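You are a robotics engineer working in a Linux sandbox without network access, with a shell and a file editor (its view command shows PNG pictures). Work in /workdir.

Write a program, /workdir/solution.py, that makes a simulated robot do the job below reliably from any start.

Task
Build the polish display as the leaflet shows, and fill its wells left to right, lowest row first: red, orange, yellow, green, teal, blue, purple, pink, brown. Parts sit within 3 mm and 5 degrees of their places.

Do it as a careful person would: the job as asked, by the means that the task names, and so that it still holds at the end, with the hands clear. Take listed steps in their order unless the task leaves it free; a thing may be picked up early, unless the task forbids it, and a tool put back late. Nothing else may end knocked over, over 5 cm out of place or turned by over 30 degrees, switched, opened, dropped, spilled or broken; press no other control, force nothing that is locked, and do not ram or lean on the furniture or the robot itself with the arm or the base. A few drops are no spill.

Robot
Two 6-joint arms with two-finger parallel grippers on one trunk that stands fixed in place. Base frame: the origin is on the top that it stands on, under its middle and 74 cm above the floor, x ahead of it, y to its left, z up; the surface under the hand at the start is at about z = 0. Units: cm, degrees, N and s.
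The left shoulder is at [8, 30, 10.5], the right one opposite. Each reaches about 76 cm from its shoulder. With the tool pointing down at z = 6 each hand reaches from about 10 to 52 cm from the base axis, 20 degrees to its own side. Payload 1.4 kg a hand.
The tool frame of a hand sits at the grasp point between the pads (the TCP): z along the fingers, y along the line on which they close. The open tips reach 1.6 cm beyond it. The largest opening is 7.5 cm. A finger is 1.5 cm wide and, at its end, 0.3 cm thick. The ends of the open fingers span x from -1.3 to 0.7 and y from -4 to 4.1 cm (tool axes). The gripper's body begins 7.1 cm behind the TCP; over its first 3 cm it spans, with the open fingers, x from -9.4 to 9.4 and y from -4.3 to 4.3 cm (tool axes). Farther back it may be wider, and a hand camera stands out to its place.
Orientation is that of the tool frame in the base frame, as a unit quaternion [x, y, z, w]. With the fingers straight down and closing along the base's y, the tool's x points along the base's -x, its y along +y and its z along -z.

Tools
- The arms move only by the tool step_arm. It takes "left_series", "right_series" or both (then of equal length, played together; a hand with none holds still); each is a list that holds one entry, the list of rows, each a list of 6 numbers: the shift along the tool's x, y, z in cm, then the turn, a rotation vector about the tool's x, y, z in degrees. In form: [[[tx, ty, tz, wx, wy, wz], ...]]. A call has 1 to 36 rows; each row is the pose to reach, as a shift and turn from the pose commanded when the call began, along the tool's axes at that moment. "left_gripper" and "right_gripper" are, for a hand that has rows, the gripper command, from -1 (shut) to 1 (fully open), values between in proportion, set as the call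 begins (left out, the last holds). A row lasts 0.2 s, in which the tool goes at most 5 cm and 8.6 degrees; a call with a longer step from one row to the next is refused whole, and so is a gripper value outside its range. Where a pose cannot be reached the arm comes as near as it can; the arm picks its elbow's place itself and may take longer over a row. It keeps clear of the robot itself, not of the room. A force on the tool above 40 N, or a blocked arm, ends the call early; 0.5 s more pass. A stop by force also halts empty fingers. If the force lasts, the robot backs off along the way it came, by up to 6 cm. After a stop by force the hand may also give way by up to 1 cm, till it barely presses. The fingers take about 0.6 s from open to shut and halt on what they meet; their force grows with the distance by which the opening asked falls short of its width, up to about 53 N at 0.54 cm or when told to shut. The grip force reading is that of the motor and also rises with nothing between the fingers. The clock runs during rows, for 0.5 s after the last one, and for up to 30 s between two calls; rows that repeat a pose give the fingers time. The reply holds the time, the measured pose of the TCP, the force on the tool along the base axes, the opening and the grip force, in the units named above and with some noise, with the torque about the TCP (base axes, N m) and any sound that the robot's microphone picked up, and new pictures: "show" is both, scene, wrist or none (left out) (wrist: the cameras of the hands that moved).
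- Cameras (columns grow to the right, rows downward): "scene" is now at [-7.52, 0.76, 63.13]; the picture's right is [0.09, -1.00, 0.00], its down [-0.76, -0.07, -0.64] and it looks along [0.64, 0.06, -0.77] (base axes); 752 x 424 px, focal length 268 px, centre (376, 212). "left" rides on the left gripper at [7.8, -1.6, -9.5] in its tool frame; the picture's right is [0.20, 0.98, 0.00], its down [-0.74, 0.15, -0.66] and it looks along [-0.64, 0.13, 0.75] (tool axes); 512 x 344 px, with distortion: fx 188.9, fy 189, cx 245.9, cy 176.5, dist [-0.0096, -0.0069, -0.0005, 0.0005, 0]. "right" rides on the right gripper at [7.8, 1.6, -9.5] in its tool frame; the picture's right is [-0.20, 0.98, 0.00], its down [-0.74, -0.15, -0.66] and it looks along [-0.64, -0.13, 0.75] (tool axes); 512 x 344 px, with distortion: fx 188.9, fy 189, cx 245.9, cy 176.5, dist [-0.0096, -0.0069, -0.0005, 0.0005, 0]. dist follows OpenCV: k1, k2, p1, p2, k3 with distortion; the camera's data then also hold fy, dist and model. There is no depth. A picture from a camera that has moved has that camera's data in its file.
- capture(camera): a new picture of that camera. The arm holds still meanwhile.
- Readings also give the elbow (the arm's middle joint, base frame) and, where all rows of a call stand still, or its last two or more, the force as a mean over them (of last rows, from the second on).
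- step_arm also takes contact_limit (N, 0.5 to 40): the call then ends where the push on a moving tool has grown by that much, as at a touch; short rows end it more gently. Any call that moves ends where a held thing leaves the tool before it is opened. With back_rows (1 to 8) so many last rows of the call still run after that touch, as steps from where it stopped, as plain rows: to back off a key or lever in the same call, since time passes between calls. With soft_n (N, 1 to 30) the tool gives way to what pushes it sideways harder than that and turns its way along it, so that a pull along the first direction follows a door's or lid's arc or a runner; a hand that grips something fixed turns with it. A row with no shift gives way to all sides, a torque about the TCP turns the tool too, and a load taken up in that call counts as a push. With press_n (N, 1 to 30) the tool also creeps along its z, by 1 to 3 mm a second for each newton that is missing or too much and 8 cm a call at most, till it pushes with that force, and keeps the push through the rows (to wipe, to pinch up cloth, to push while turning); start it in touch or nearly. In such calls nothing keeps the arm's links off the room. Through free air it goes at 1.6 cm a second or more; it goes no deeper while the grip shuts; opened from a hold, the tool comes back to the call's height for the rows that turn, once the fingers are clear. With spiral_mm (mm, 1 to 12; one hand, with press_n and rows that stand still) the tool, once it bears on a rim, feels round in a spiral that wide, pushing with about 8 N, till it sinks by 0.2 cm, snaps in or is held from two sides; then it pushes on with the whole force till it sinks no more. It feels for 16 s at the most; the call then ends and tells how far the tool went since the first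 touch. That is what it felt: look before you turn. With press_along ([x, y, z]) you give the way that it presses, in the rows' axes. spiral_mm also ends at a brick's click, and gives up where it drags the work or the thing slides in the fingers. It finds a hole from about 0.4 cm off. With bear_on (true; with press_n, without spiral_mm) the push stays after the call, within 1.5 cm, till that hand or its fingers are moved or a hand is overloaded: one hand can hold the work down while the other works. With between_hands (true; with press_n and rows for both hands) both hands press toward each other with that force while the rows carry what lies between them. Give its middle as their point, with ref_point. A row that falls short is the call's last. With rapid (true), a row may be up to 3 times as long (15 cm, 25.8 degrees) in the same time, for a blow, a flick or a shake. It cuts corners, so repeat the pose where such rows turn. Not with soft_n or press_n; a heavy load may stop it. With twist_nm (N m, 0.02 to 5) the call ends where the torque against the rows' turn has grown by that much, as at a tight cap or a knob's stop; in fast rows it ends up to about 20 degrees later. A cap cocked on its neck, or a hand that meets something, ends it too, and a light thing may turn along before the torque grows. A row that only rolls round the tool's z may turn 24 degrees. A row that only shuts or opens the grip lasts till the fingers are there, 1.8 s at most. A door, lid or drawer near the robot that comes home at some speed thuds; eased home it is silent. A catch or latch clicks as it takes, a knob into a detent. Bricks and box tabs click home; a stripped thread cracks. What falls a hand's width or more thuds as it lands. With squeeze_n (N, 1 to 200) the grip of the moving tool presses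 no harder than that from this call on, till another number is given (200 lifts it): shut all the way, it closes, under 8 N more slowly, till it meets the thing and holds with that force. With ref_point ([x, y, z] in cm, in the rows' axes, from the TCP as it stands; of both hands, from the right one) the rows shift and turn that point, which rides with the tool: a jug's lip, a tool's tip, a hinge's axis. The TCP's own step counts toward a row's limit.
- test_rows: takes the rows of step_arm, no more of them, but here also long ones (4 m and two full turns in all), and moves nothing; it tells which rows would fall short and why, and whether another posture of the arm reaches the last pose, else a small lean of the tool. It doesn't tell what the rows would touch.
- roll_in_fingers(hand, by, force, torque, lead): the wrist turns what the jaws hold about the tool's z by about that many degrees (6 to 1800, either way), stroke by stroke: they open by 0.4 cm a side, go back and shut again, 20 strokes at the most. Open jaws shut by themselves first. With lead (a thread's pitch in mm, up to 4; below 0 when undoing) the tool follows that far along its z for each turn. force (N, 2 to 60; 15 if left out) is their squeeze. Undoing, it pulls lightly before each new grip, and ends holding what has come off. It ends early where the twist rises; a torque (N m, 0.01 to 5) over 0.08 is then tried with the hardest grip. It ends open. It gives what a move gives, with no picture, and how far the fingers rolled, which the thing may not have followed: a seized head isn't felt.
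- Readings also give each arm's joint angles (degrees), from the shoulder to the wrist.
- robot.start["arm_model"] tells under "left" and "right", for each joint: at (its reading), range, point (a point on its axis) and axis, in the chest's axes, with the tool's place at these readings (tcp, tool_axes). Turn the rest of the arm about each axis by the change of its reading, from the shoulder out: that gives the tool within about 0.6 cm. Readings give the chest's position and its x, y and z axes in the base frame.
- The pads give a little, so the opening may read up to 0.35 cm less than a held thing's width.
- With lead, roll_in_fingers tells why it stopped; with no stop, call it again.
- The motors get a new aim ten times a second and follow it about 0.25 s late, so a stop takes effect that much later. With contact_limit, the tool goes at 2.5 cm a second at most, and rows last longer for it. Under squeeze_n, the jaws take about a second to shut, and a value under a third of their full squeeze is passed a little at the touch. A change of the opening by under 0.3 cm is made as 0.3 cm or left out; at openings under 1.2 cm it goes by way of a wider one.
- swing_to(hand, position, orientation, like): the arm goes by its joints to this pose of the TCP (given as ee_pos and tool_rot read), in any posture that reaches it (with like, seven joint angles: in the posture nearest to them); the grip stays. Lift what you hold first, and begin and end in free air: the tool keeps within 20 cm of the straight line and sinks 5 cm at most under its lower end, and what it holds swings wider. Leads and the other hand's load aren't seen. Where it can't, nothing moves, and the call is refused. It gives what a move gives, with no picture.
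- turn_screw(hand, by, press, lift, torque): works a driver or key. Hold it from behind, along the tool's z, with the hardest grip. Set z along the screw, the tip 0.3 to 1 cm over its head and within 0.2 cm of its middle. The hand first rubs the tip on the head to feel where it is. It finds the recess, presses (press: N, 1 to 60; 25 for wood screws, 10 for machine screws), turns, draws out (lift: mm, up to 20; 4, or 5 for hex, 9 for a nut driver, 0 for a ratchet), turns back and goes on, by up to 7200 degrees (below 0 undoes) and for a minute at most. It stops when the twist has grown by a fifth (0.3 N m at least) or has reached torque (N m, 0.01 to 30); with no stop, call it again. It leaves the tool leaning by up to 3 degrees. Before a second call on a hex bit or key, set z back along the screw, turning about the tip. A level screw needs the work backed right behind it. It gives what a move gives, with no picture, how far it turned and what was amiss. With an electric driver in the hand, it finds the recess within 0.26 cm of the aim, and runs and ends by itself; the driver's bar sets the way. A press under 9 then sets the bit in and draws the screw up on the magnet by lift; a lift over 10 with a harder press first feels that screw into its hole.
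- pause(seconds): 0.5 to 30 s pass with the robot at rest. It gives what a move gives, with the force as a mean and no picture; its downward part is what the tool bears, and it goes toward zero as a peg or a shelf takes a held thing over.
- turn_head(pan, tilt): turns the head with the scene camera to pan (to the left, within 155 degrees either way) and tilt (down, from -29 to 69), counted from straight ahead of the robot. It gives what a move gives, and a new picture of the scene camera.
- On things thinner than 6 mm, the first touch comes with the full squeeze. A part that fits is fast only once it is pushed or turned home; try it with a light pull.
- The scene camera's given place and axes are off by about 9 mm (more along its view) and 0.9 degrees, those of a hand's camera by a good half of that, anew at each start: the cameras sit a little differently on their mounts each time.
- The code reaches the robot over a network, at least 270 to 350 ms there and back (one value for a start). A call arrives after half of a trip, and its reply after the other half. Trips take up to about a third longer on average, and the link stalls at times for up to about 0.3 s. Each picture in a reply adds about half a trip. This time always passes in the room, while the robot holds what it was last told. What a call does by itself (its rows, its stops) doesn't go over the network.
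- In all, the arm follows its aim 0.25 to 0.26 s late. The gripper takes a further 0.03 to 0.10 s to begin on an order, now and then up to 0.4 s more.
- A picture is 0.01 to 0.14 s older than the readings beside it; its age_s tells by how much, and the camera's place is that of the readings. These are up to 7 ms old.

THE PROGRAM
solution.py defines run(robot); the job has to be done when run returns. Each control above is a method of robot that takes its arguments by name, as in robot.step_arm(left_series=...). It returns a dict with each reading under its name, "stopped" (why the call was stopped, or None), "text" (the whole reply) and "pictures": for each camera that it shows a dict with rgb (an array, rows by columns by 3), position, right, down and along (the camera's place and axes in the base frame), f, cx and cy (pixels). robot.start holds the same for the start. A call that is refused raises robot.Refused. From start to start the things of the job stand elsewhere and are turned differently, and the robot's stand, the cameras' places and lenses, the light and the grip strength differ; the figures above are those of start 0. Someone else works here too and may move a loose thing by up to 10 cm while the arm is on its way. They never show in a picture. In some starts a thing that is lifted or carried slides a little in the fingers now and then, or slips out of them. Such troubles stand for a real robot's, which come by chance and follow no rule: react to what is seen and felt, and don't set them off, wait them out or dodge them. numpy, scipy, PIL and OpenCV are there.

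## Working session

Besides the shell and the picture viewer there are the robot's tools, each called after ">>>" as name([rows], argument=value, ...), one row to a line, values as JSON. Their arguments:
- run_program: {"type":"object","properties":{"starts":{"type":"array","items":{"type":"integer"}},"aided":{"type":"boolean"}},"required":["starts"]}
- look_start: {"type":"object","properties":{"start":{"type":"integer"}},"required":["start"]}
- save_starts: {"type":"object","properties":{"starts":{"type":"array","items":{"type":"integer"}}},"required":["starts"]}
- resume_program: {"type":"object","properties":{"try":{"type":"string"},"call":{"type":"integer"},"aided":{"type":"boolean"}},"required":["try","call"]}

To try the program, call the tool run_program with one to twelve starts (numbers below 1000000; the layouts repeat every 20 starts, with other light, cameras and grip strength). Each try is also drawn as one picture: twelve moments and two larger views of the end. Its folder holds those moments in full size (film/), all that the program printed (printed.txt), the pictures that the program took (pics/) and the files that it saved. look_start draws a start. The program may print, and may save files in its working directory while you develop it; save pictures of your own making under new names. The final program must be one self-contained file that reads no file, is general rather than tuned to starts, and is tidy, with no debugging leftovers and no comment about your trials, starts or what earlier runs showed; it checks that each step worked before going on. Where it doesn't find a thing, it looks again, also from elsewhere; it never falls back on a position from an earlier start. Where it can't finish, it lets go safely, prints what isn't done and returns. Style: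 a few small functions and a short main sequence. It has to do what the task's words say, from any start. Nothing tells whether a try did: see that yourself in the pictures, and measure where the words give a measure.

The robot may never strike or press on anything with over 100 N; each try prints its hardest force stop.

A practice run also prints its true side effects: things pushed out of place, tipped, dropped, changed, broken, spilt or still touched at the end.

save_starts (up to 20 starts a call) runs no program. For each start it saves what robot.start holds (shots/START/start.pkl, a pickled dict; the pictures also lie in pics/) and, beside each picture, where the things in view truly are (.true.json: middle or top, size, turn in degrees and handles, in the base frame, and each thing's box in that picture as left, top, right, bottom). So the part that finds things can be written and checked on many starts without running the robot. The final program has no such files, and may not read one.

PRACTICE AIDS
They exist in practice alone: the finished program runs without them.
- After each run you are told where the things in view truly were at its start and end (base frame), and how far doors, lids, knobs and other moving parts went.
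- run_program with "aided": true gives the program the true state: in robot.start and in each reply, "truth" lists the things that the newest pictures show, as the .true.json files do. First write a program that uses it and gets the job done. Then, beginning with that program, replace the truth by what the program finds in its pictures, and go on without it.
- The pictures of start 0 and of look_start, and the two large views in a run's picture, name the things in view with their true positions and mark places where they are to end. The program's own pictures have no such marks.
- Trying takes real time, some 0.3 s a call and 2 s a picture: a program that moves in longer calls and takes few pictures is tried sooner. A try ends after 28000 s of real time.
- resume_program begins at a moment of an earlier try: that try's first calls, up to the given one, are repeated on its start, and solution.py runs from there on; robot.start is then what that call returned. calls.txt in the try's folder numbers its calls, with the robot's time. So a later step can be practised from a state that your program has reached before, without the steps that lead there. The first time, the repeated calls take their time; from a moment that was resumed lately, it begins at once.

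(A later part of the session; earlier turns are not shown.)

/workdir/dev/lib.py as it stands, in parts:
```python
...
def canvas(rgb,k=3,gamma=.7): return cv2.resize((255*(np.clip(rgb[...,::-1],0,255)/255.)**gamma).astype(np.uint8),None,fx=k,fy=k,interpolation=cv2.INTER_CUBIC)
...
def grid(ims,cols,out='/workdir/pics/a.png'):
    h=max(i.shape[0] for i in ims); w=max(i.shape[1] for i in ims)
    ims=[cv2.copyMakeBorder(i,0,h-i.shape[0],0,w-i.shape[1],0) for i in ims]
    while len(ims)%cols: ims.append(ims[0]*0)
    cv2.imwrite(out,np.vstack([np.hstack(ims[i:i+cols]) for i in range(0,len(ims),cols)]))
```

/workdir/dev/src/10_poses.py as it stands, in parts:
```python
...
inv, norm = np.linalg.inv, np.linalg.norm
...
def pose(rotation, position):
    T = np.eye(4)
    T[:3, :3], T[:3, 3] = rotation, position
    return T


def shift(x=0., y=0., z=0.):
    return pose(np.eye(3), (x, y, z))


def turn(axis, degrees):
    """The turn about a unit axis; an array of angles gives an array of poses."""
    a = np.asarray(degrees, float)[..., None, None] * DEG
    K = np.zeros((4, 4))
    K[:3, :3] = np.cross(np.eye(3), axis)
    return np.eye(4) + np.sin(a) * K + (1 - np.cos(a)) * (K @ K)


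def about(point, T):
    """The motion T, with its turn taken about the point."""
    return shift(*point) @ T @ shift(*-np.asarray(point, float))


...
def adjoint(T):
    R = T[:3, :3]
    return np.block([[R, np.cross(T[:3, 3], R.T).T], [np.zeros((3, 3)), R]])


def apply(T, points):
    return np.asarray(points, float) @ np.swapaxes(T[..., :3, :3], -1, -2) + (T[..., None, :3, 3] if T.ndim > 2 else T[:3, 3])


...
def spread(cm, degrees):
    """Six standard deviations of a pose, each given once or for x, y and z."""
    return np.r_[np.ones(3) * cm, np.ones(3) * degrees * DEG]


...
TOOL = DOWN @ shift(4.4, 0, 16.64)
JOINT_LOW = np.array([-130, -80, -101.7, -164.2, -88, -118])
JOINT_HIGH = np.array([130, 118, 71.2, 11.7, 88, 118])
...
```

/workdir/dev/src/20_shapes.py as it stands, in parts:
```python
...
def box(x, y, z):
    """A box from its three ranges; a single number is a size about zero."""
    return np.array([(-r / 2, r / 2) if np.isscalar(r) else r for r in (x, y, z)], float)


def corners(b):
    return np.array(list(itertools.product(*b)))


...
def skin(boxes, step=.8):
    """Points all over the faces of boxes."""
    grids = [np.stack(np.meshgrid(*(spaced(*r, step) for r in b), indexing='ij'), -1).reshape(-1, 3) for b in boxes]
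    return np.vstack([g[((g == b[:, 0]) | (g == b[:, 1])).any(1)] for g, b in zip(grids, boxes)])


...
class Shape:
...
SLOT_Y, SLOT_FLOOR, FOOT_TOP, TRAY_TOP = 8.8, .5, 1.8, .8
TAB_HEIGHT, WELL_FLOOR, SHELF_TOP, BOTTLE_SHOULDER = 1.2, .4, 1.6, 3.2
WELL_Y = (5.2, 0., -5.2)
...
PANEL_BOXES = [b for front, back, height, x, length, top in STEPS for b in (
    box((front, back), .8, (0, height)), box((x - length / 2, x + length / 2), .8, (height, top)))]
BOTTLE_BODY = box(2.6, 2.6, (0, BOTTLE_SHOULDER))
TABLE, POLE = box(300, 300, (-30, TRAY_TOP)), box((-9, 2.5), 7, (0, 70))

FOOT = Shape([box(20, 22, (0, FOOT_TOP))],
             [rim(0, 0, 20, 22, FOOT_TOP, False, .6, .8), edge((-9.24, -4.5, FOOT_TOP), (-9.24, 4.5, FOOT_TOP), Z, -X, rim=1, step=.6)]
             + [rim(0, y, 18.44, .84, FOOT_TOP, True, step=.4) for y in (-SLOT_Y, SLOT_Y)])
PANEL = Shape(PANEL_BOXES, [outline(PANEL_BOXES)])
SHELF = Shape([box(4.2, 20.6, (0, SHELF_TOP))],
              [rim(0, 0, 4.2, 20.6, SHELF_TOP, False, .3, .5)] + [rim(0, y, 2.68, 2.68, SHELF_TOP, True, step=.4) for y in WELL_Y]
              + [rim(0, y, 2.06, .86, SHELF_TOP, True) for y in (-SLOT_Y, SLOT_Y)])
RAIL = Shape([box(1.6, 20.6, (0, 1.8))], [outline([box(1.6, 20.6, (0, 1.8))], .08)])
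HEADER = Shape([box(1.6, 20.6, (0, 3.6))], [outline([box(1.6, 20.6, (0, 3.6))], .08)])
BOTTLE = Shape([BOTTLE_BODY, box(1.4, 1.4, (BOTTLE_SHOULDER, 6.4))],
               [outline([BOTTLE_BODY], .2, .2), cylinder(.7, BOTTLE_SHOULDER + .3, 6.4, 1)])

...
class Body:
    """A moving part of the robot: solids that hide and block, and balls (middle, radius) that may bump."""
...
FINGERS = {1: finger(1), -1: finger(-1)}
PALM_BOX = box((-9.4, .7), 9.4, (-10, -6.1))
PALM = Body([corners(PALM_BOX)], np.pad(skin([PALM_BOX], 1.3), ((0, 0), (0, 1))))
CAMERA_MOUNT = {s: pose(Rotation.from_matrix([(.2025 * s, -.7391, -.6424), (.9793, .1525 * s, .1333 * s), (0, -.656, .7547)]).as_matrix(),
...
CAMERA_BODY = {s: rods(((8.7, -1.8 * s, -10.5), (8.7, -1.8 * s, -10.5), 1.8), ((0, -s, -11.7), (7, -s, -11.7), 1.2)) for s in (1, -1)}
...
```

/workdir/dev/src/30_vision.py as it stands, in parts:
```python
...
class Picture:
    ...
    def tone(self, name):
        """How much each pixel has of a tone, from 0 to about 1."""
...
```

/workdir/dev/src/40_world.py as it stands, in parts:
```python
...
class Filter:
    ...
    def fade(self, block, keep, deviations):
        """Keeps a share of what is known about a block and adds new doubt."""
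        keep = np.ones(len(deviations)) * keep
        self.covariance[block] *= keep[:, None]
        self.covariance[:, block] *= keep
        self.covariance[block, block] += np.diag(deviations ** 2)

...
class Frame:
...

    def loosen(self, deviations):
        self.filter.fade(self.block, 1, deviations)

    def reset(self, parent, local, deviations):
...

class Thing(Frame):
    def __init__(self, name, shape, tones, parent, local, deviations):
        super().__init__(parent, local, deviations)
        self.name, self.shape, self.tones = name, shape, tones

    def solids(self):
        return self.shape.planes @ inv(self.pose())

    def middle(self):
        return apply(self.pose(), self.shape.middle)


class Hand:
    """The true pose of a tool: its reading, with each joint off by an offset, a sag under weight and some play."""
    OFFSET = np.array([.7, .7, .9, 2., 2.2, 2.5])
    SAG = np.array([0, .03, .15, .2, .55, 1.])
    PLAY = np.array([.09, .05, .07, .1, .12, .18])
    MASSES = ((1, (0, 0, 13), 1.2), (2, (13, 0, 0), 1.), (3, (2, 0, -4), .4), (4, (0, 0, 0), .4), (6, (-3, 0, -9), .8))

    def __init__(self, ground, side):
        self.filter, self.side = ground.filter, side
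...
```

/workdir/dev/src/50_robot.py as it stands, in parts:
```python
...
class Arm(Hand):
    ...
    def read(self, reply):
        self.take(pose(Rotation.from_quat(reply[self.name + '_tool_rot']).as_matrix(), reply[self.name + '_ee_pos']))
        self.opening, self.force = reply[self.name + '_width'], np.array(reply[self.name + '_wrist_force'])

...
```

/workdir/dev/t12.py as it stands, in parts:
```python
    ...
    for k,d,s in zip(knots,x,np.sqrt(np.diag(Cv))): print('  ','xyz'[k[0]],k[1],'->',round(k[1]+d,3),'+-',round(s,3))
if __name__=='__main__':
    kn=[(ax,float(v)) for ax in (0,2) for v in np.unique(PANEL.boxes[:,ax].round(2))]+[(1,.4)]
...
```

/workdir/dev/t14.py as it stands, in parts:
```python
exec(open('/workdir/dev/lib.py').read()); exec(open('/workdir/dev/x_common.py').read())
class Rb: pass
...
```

View /workdir/pics/a.png

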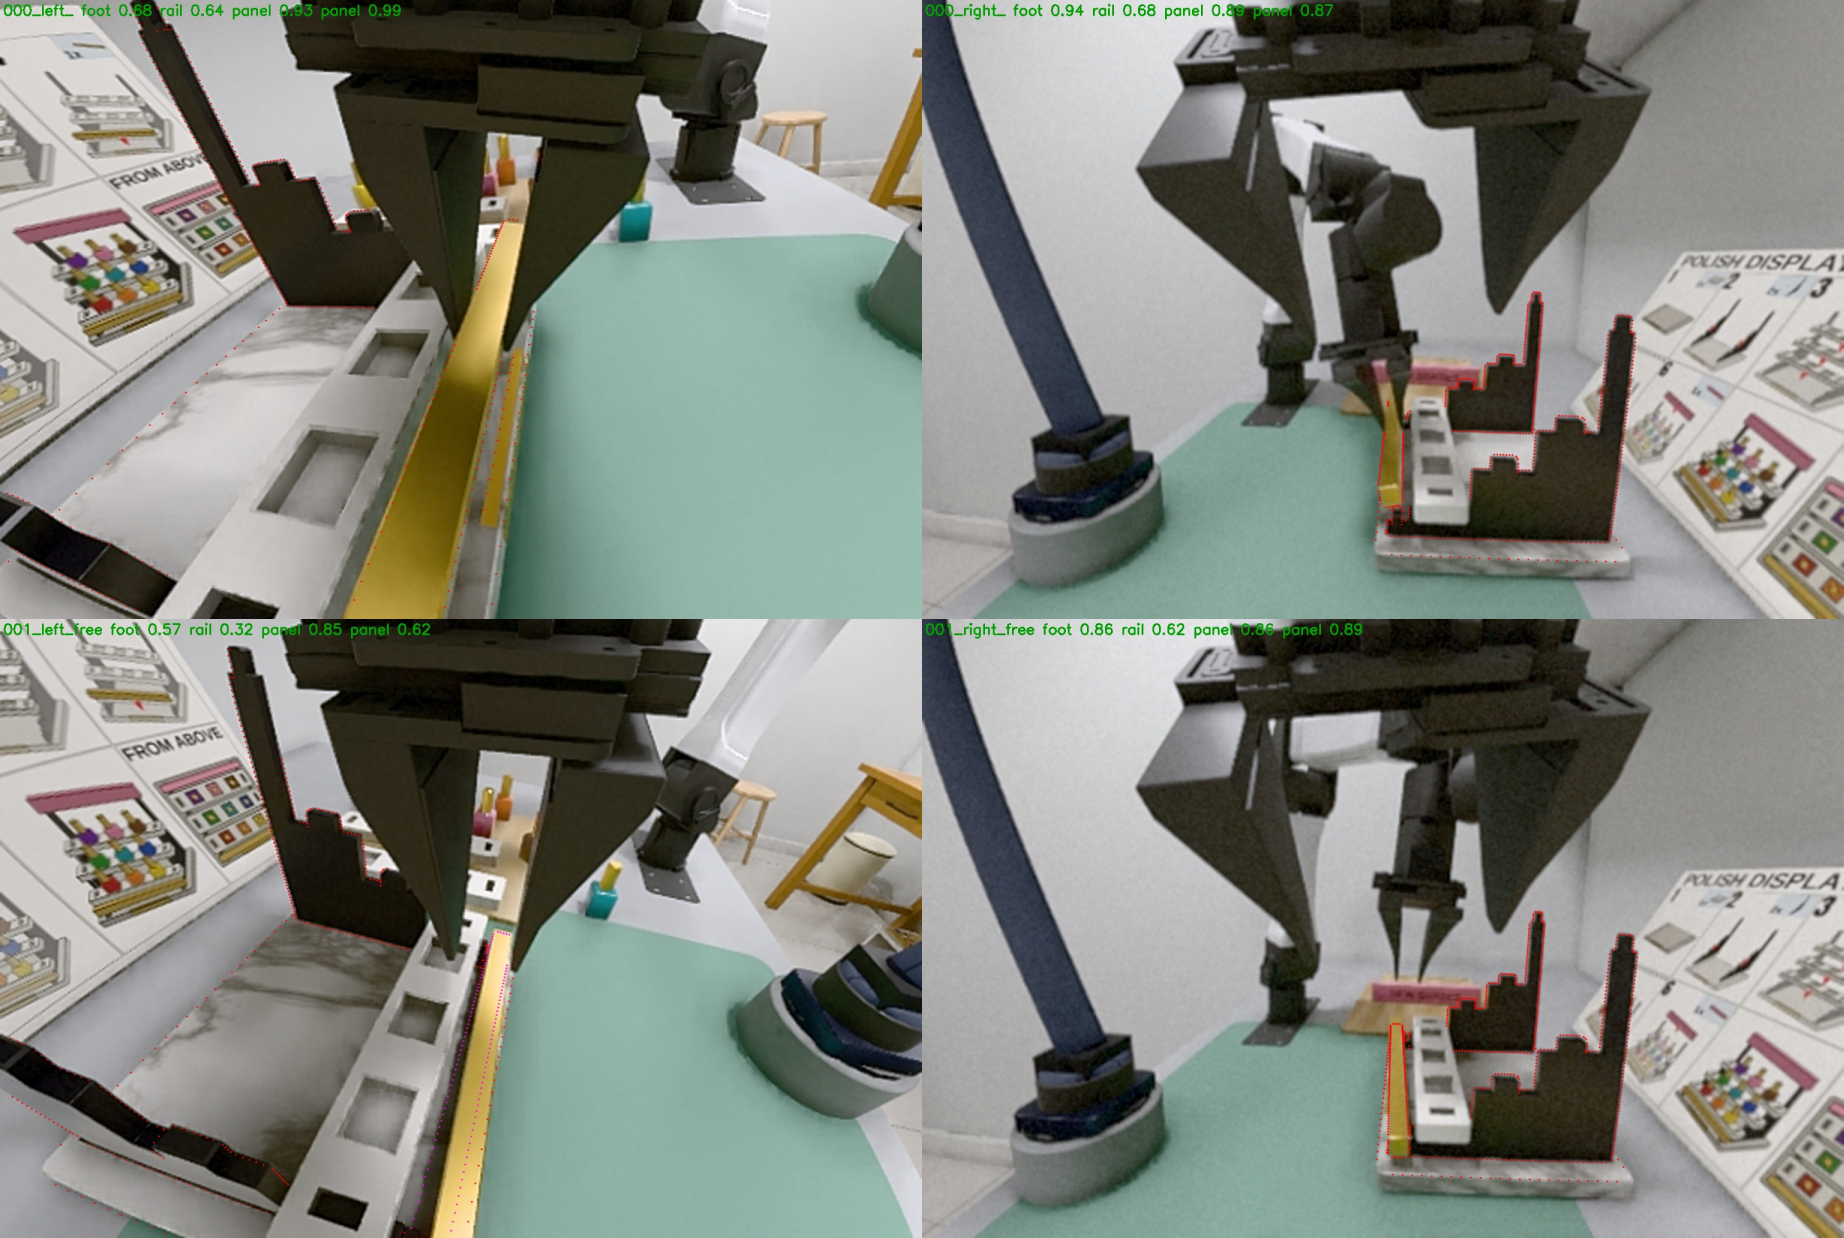

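```bash
cd /workdir && ls runs/018_start0/pics | head -20 | tr '\n' ' '; cat > dev/t16.py <<'EOF'
exec(open('/workdir/dev/lib.py').read())
def load(path):
    d=json.load(open(path[:-4]+'.json')); d['rgb']=cv2.imread(path)[...,::-1].copy(); return Picture(d,None)
if __name__=='__main__':
    ims=[]
    for a in sys.argv[2:]:
        p=load(a); ims.append(canvas(p.rgb,1)); h=p.hsv.copy(); 
        for t in sys.argv[1].split(','):
            if t=='hue': ims.append(cv2.applyColorMap(np.clip(((h[...,0]+10)%360)*3.5,0,255).astype(np.uint8),cv2.COLORMAP_TURBO))
            elif t=='sat': ims.append(cv2.applyColorMap((h[...,1]*255).astype(np.uint8),cv2.COLORMAP_TURBO))
            else: ims.append(canvas(np.repeat(p.tone(t)[...,None]*255,3,2),1,1))
    grid(ims,1+len(sys.argv[1].split(',')))
EOF
cat runs/018_start0/pics/$(ls runs/018_start0/pics | grep left.json | head -1)
```

```text
529_left.json 529_left.png 529_right.json 529_right.png 530_left.json 530_left.png 530_right.json 530_right.png 530_scene.json 530_scene.png 533_left.json 533_left.png 533_right.json 533_right.png 535_left.json 535_left.png 537_left.json 537_left.png 541_left.json 541_left.png {"position": [28.56, 21.68, 22.54], "right": [0.9821, 0.168, -0.0849], "down": [0.1625, -0.5287, 0.8331], "along": [0.0951, -0.8319, -0.5467], "f": 188.9, "cx": 245.9, "cy": 176.5, "fy": 189.0, "dist": [-0.0096, -0.0069, -0.0005, 0.0005, 0], "model": "radial", "age_s": 0.119}
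```

```bash
cd /workdir && P=runs/018_start0/pics; ls $P | grep png | sed -n 10,20p | tr '\n' ' '; python3 dev/t16.py gold,hue,sat $P/537_left.png $P/541_left.png $P/$(ls $P | grep left.png | sed -n 9p) $P/530_right.png
```

```text
541_left.png 546_left.png 546_right.png 548_left.png 548_right.png 550_left.png 550_right.png 551_left.png 552_left.png 553_left.png 554_left.png 
```

View /workdir/pics/a.png

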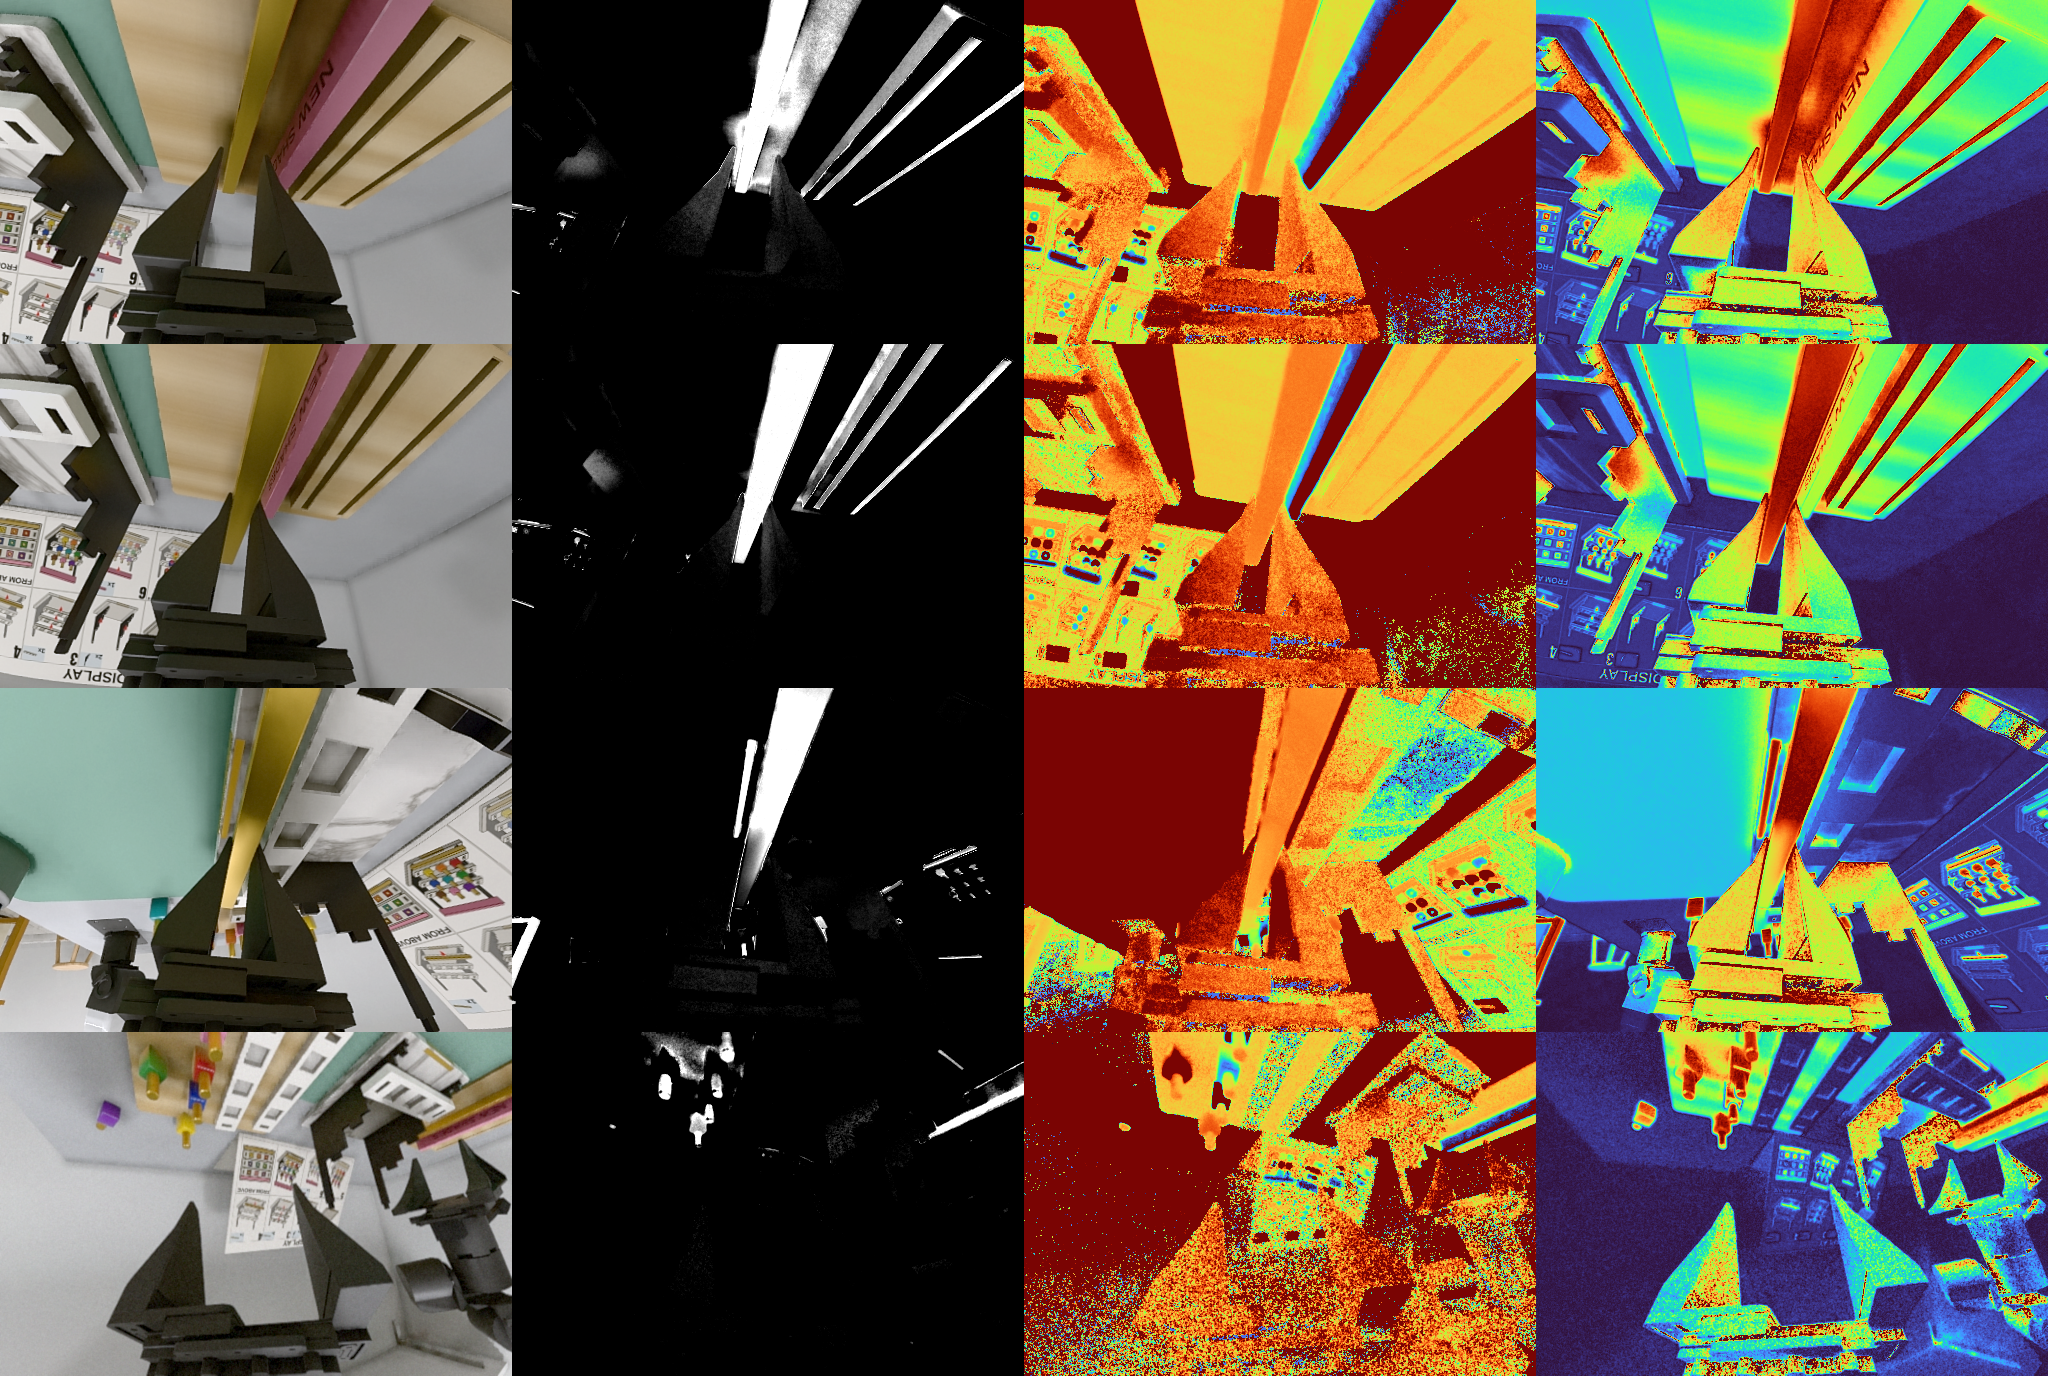

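```bash
cd /workdir
python3 - <<'EOF'
import json,glob
seen={}
for s in range(20):
    row={}
    for c in ('scene','left','right'):
        for t in json.load(open(f'/workdir/shots/{s}/pics/000_{c}.true.json'))['things']:
            if any(k in t['name'] for k in ('leaflet','board','header')): row[t['name'][:12]]=(t['centre'],t['size'],t['yaw'],t['tilt'])
    print(s,row)
EOF
grep -h -o '"name": "[a-z ]*\(leaflet\|board\)"[^}]*' -r runs/01[5-8]*/ shots 2>/dev/null | sort | uniq | head
```

```text
0 {}
1 {}
2 {}
3 {}
4 {'pink header ': ([33.5, 33.0, 2.6], [20.6, 1.6, 3.6], -3.0, 0)}
5 {}
6 {'pink header ': ([28.4, 38.3, 2.6], [20.6, 1.6, 3.6], 6.0, 0)}
7 {}
8 {}
9 {}
10 {}
11 {}
12 {}
13 {}
14 {}
15 {}
16 {}
17 {}
18 {}
19 {}
```

```bash
cd /workdir && cp -r dev/src dev/src_v1 && python3 - <<'EOF'
import re
def sub(f,a,b):
    s=open(f).read(); assert a in s,(f,a); open(f,'w').write(s.replace(a,b))
f='dev/src/10_poses.py'
sub(f,'''def shift(x=0., y=0., z=0.):
    return pose(np.eye(3), (x, y, z))
''','''def shift(x=0., y=0., z=0.):
    """The pose of a shift; arrays give an array of poses."""
    T = np.zeros(np.broadcast(x, y, z).shape + (4, 4)) + np.eye(4)
    T[..., 0, 3], T[..., 1, 3], T[..., 2, 3] = x, y, z
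    return T
''')
sub(f,'JOINT_LOW = np.array([-130, -80, -101.7,','JOINT_LOW = np.array([-130, -80, -78,')
f='dev/src/20_shapes.py'
sub(f,"TAB_HEIGHT, WELL_FLOOR, SHELF_TOP, BOTTLE_SHOULDER = 1.2, .4, 1.6, 3.2","WELL_FLOOR, SHELF_TOP, BOTTLE_SHOULDER = .4, 1.6, 3.2")
sub(f,"PALM = Body([corners(PALM_BOX)], np.pad(skin([PALM_BOX], 1.3), ((0, 0), (0, 1))))","PALM = Body([corners(PALM_BOX)], np.pad(skin([PALM_BOX], 1.3), ((0, 0), (0, 1)), constant_values=.4))")
sub(f,"BOTTLE_BODY = box(2.6, 2.6, (0, BOTTLE_SHOULDER))","BOTTLE_BODY, BOTTLE_CAP = box(2.6, 2.6, (0, BOTTLE_SHOULDER)), box(1.4, 1.4, (BOTTLE_SHOULDER, 6.4))")
sub(f,"BOTTLE = Shape([BOTTLE_BODY, box(1.4, 1.4, (BOTTLE_SHOULDER, 6.4))],\n               [outline","BOTTLE = Shape([BOTTLE_BODY, BOTTLE_CAP], [outline")
sub(f,"TABLE, POLE = box(300, 300, (-30, TRAY_TOP)), box((-9, 2.5), 7, (0, 70))","POLE = box((-9, 2.5), 7, (0, 70))")
f='dev/src/40_world.py'
sub(f,'''    def loosen(self, deviations):
        self.filter.fade(self.block, 1, deviations)
''','''    def doubt(self, deviations, axes=None):
        """The covariance of deviations along the axes of another pose."""
        lever = np.eye(6) if axes is None else adjoint(inv(self.pose()) @ axes)
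        return lever @ np.diag(deviations ** 2) @ lever.T

    def loosen(self, deviations, axes=None):
        self.filter.covariance[self.block, self.block] += self.doubt(deviations, axes)
''')
s=open(f).read(); a=s.index('class Thing(Frame)'); b=s.index('class Hand')
s=s[:a]+'''class Thing(Frame):
    """A part. It lies on the ground, rides on the arm that holds it, or sits on its seat on the foot."""

    def __init__(self, ground, name, kind, tones):
        super().__init__(ground, np.eye(4), spread(0, 0))
        self.name, self.kind, self.shape, self.tones = name, kind, kind.shape, tones
        self.found, self.seat = False, None

    def solids(self):
        return self.shape.planes @ inv(self.pose())

    def middle(self):
        return apply(self.pose(), self.shape.middle)

    def lowest(self):
        return apply(self.pose(), self.shape.balls[:, :3])[:, 2].min()


'''+s[b:]
open(f,'w').write(s)
EOF
cat > dev/src/25_kinds.py <<'EOF'
# ---------------------------------------------------------------- how each kind of part is held and put in

# The tool's pose in the part, the width between the pads, whether the pads lie on flat faces, and the cost of
# the grip for carrying the part and for putting it in.
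GRIP = np.dtype([('pose', float, (4, 4)), ('width', float), ('flat', bool), ('carrying', float), ('inserting', float)])
PAD = np.array([(x, 0, z) for z in np.arange(-1.1, 1.5, .25) for x in np.arange(z - 2.05, .6, .25)])


def hand_bodies(tool, opening, side):
    """The parts of a hand with their poses."""
    return [(FINGERS[s], tool @ shift(y=s * opening / 2)) for s in (1, -1)] + [(PALM, tool), (CAMERA_BODY[side], tool)]


def pinches(boxes, axis, width, spots, depths, flat=True):
    """Grips from all round a closing axis, with the finger tips some depth beyond a spot (x, y, z, cost of inserting)."""
    across = pose(Rotation.align_vectors([axis], [Y])[0].as_matrix(), 0)
    rows = []
    for spot, depth, roll, angle in itertools.product(spots, depths, (0, 180), range(0, 360, 15)):
        T = shift(*spot[:3]) @ across @ turn(Y, angle) @ turn(Z, roll) @ shift(z=depth - 1.55)
        pad = apply(T, PAD)
        area = .0625 * np.any([((pad > b[:, 0]) & (pad < b[:, 1])).all(1) for b in boxes], axis=0).sum()
        if area > 1.3:
            weakness = 3 / area + (0 if flat else .5)
            rows.append((T, width, flat, weakness + .05 * norm(spot[:2]), weakness + spot[3] + 3 * (1 + T[2, 2])))
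    return np.array(rows, GRIP)


def keyed(lead, keys):
    """A way through keys: the rows that it takes, a shift, and turns about x, y and z at the leading point."""
    keys = np.array(keys, float)
    values = np.vstack([keys[:1, 1:]] + [np.linspace(a[1:], b[1:], int(b[0]) + 1)[1:] for a, b in zip(keys, keys[1:])])
    x, y, z, about_x, about_y, about_z = values.T
    return shift(x, y, z) @ about(lead, turn(Z, about_z) @ turn(X, about_x) @ turn(Y, about_y))


def panel_ways():
    """A rear corner dips into the slot and is pushed to its side and its end; then the panel is righted."""
    return [keyed((9.2, -.4 * s, 0), [
        (0, -.5, .35 * s, 2.7, 7 * s, 4, 0), (4, -.5, .35 * s, .9, 7 * s, 4, 0), (8, -.5, -s, .7, 7 * s, 4, 0), (5, -.5, 0, .2, 0, 4, 0),
        (4, .6, 0, .2, 0, 4, 0), (6, .5, 0, -.2, 0, -.5, 0), (3, 0, 0, -.4, 0, 0, 0)]) for s in (1, -1)]


def plate_ways(tab, inset, tilt, end):
    """Tilted, the plate lands on the tabs' front edges and is swept sideways till they catch; it is pushed back
    against them, with a waggle that brings both ends home, and levelled."""
    return [keyed((-tab / 2, 0, 0), [
        (0, -inset, 0, 2.8, 0, -tilt, 0), (4, -inset, 0, 1.05, 0, -tilt, 0), (3, -inset, .6, 1, 0, -tilt, 0), (5, -inset, -.6, .9, 0, -tilt, 0),
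        (4, -inset, .4, .8, 0, -tilt, 0), (2, -inset, 0, .8, 0, -tilt, 0), (4, .5, 0, .7, 0, -tilt, .7), (3, .5, 0, .6, 0, -tilt, -.7),
        (5, .4, 0, .4, 0, -2, 0), (3, 0, 0, end, 0, 0, 0)])]


def bottle_ways():
    """Tilted, a corner dips into the well and is pushed into the well's corner; then the bottle is righted."""
    return [keyed((1.3 * a, 1.3 * b, 0), [
        (0, -.35 * a, -.35 * b, 2.7, -7 * b, 7 * a, 0), (4, -.35 * a, -.35 * b, .8, -7 * b, 7 * a, 0), (5, .4 * a, .6 * b, .6, -7 * b, 7 * a, 0),
        (6, .4 * a, .6 * b, .4, 0, 0, 0), (3, 0, 0, .1, 0, 0, 0), (2, 0, 0, -.2, 0, 0, 0)]) for a in (1, -1) for b in (1, -1)]


class Kind:
    """A kind of part: the turns that leave it the same, the ways it can lie, its grips and its ways into a seat."""

    def __init__(self, shape, turns, rests, grips=(), ways=()):
        self.shape, self.turns, self.ways = shape, turn(Z, np.arange(turns) * 360 / turns), np.array(ways)
        self.rests = [shift(z=-apply(T, shape.balls[:, :3])[:, 2].min()) @ T @ shift(*-shape.middle * (1, 1, 0)) for T in rests]
        self.grips = np.concatenate(grips) if grips else None


def bar_grips(shape, depths):
    (_, width), _, (_, height) = shape.bounds
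    spots = [(0, y, height / 2, cost) for y, cost in ((0, 0), (2.6, 1), (-2.6, 1), (6.5, np.inf), (-6.5, np.inf))]
    return [pinches(shape.boxes, X, 2 * width, spots, depths), pinches(shape.boxes, Z, height, spots, (.25, .55))]


UPRIGHT = np.eye(4)
ROLLED = [UPRIGHT, turn(Y, 90), turn(Y, -90), turn(Y, 180)]
FEET = Kind(FOOT, 1, [UPRIGHT])
PANELS = Kind(PANEL, 1, [UPRIGHT, turn(X, 90), turn(X, -90)],
              [pinches(PANEL_BOXES, Y, .8, [(3.6, 0, 6.3, 0), (5, 0, 7.5, .5), (-4.5, 0, 1.8, np.inf), (8.4, 0, 14, np.inf)], (1.55,)),
               pinches(PANEL_BOXES, X, 1.6, [(8.4, 0, 12.8, np.inf), (8.4, 0, 14.5, np.inf)], (.25, .55))], panel_ways())
SHELVES = Kind(SHELF, 2, ROLLED, bar_grips(SHELF, (.25, .45)), plate_ways(2, .5, 8, -.2))
RAILS = Kind(RAIL, 2, ROLLED, bar_grips(RAIL, (.25, .5)), plate_ways(.8, .3, 14, .3))
HEADERS = Kind(HEADER, 1, ROLLED, bar_grips(HEADER, (.25, 1.)), plate_ways(.8, .3, 14, -.1))
BOTTLES = Kind(BOTTLE, 4, [UPRIGHT, turn(Y, 90)],
               [pinches([BOTTLE_BODY], axis, 2.6, [(0, 0, 2.3, 0), (0, 0, 1.4, .5)], (.4, .9)) for axis in (X, Y)]
               + [pinches([BOTTLE_CAP], axis, 1.4, [(0, 0, 4.9, 1.5)], (.8, 1.3), False) for axis in turn(Z, np.arange(0, 180, 22.5))[:, :3, 0]],
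               bottle_ways())


EOF
python3 - <<'EOF'
import glob,time
t=time.time()
for f in sorted(glob.glob('/workdir/dev/src/[12]*.py')): exec(open(f).read())
print(time.time()-t)
for k in (PANELS,SHELVES,RAILS,HEADERS,BOTTLES): print(len(k.grips),k.ways.shape,np.isfinite(k.grips['inserting']).sum(),k.grips['carrying'].min().round(2),k.grips['carrying'].max().round(2))
print(pinches([BOTTLE_CAP],-X,1.4,[(0,0,4.9,1)],(1.3,))['pose'][0].round(2))
EOF
```

```text
0.7644383907318115
312 (2, 31, 4, 4) 96 0.62 2.71
960 (1, 34, 4, 4) 576 0.44 2.41
960 (1, 34, 4, 4) 576 0.51 2.41
960 (1, 34, 4, 4) 576 0.44 2.41
1152 (4, 21, 4, 4) 1152 0.52 2.05
[[ 0.   -1.    0.    0.  ]
 [ 1.    0.    0.    0.  ]
 [ 0.    0.    1.    4.65]
 [ 0.    0.    0.    1.  ]]
```

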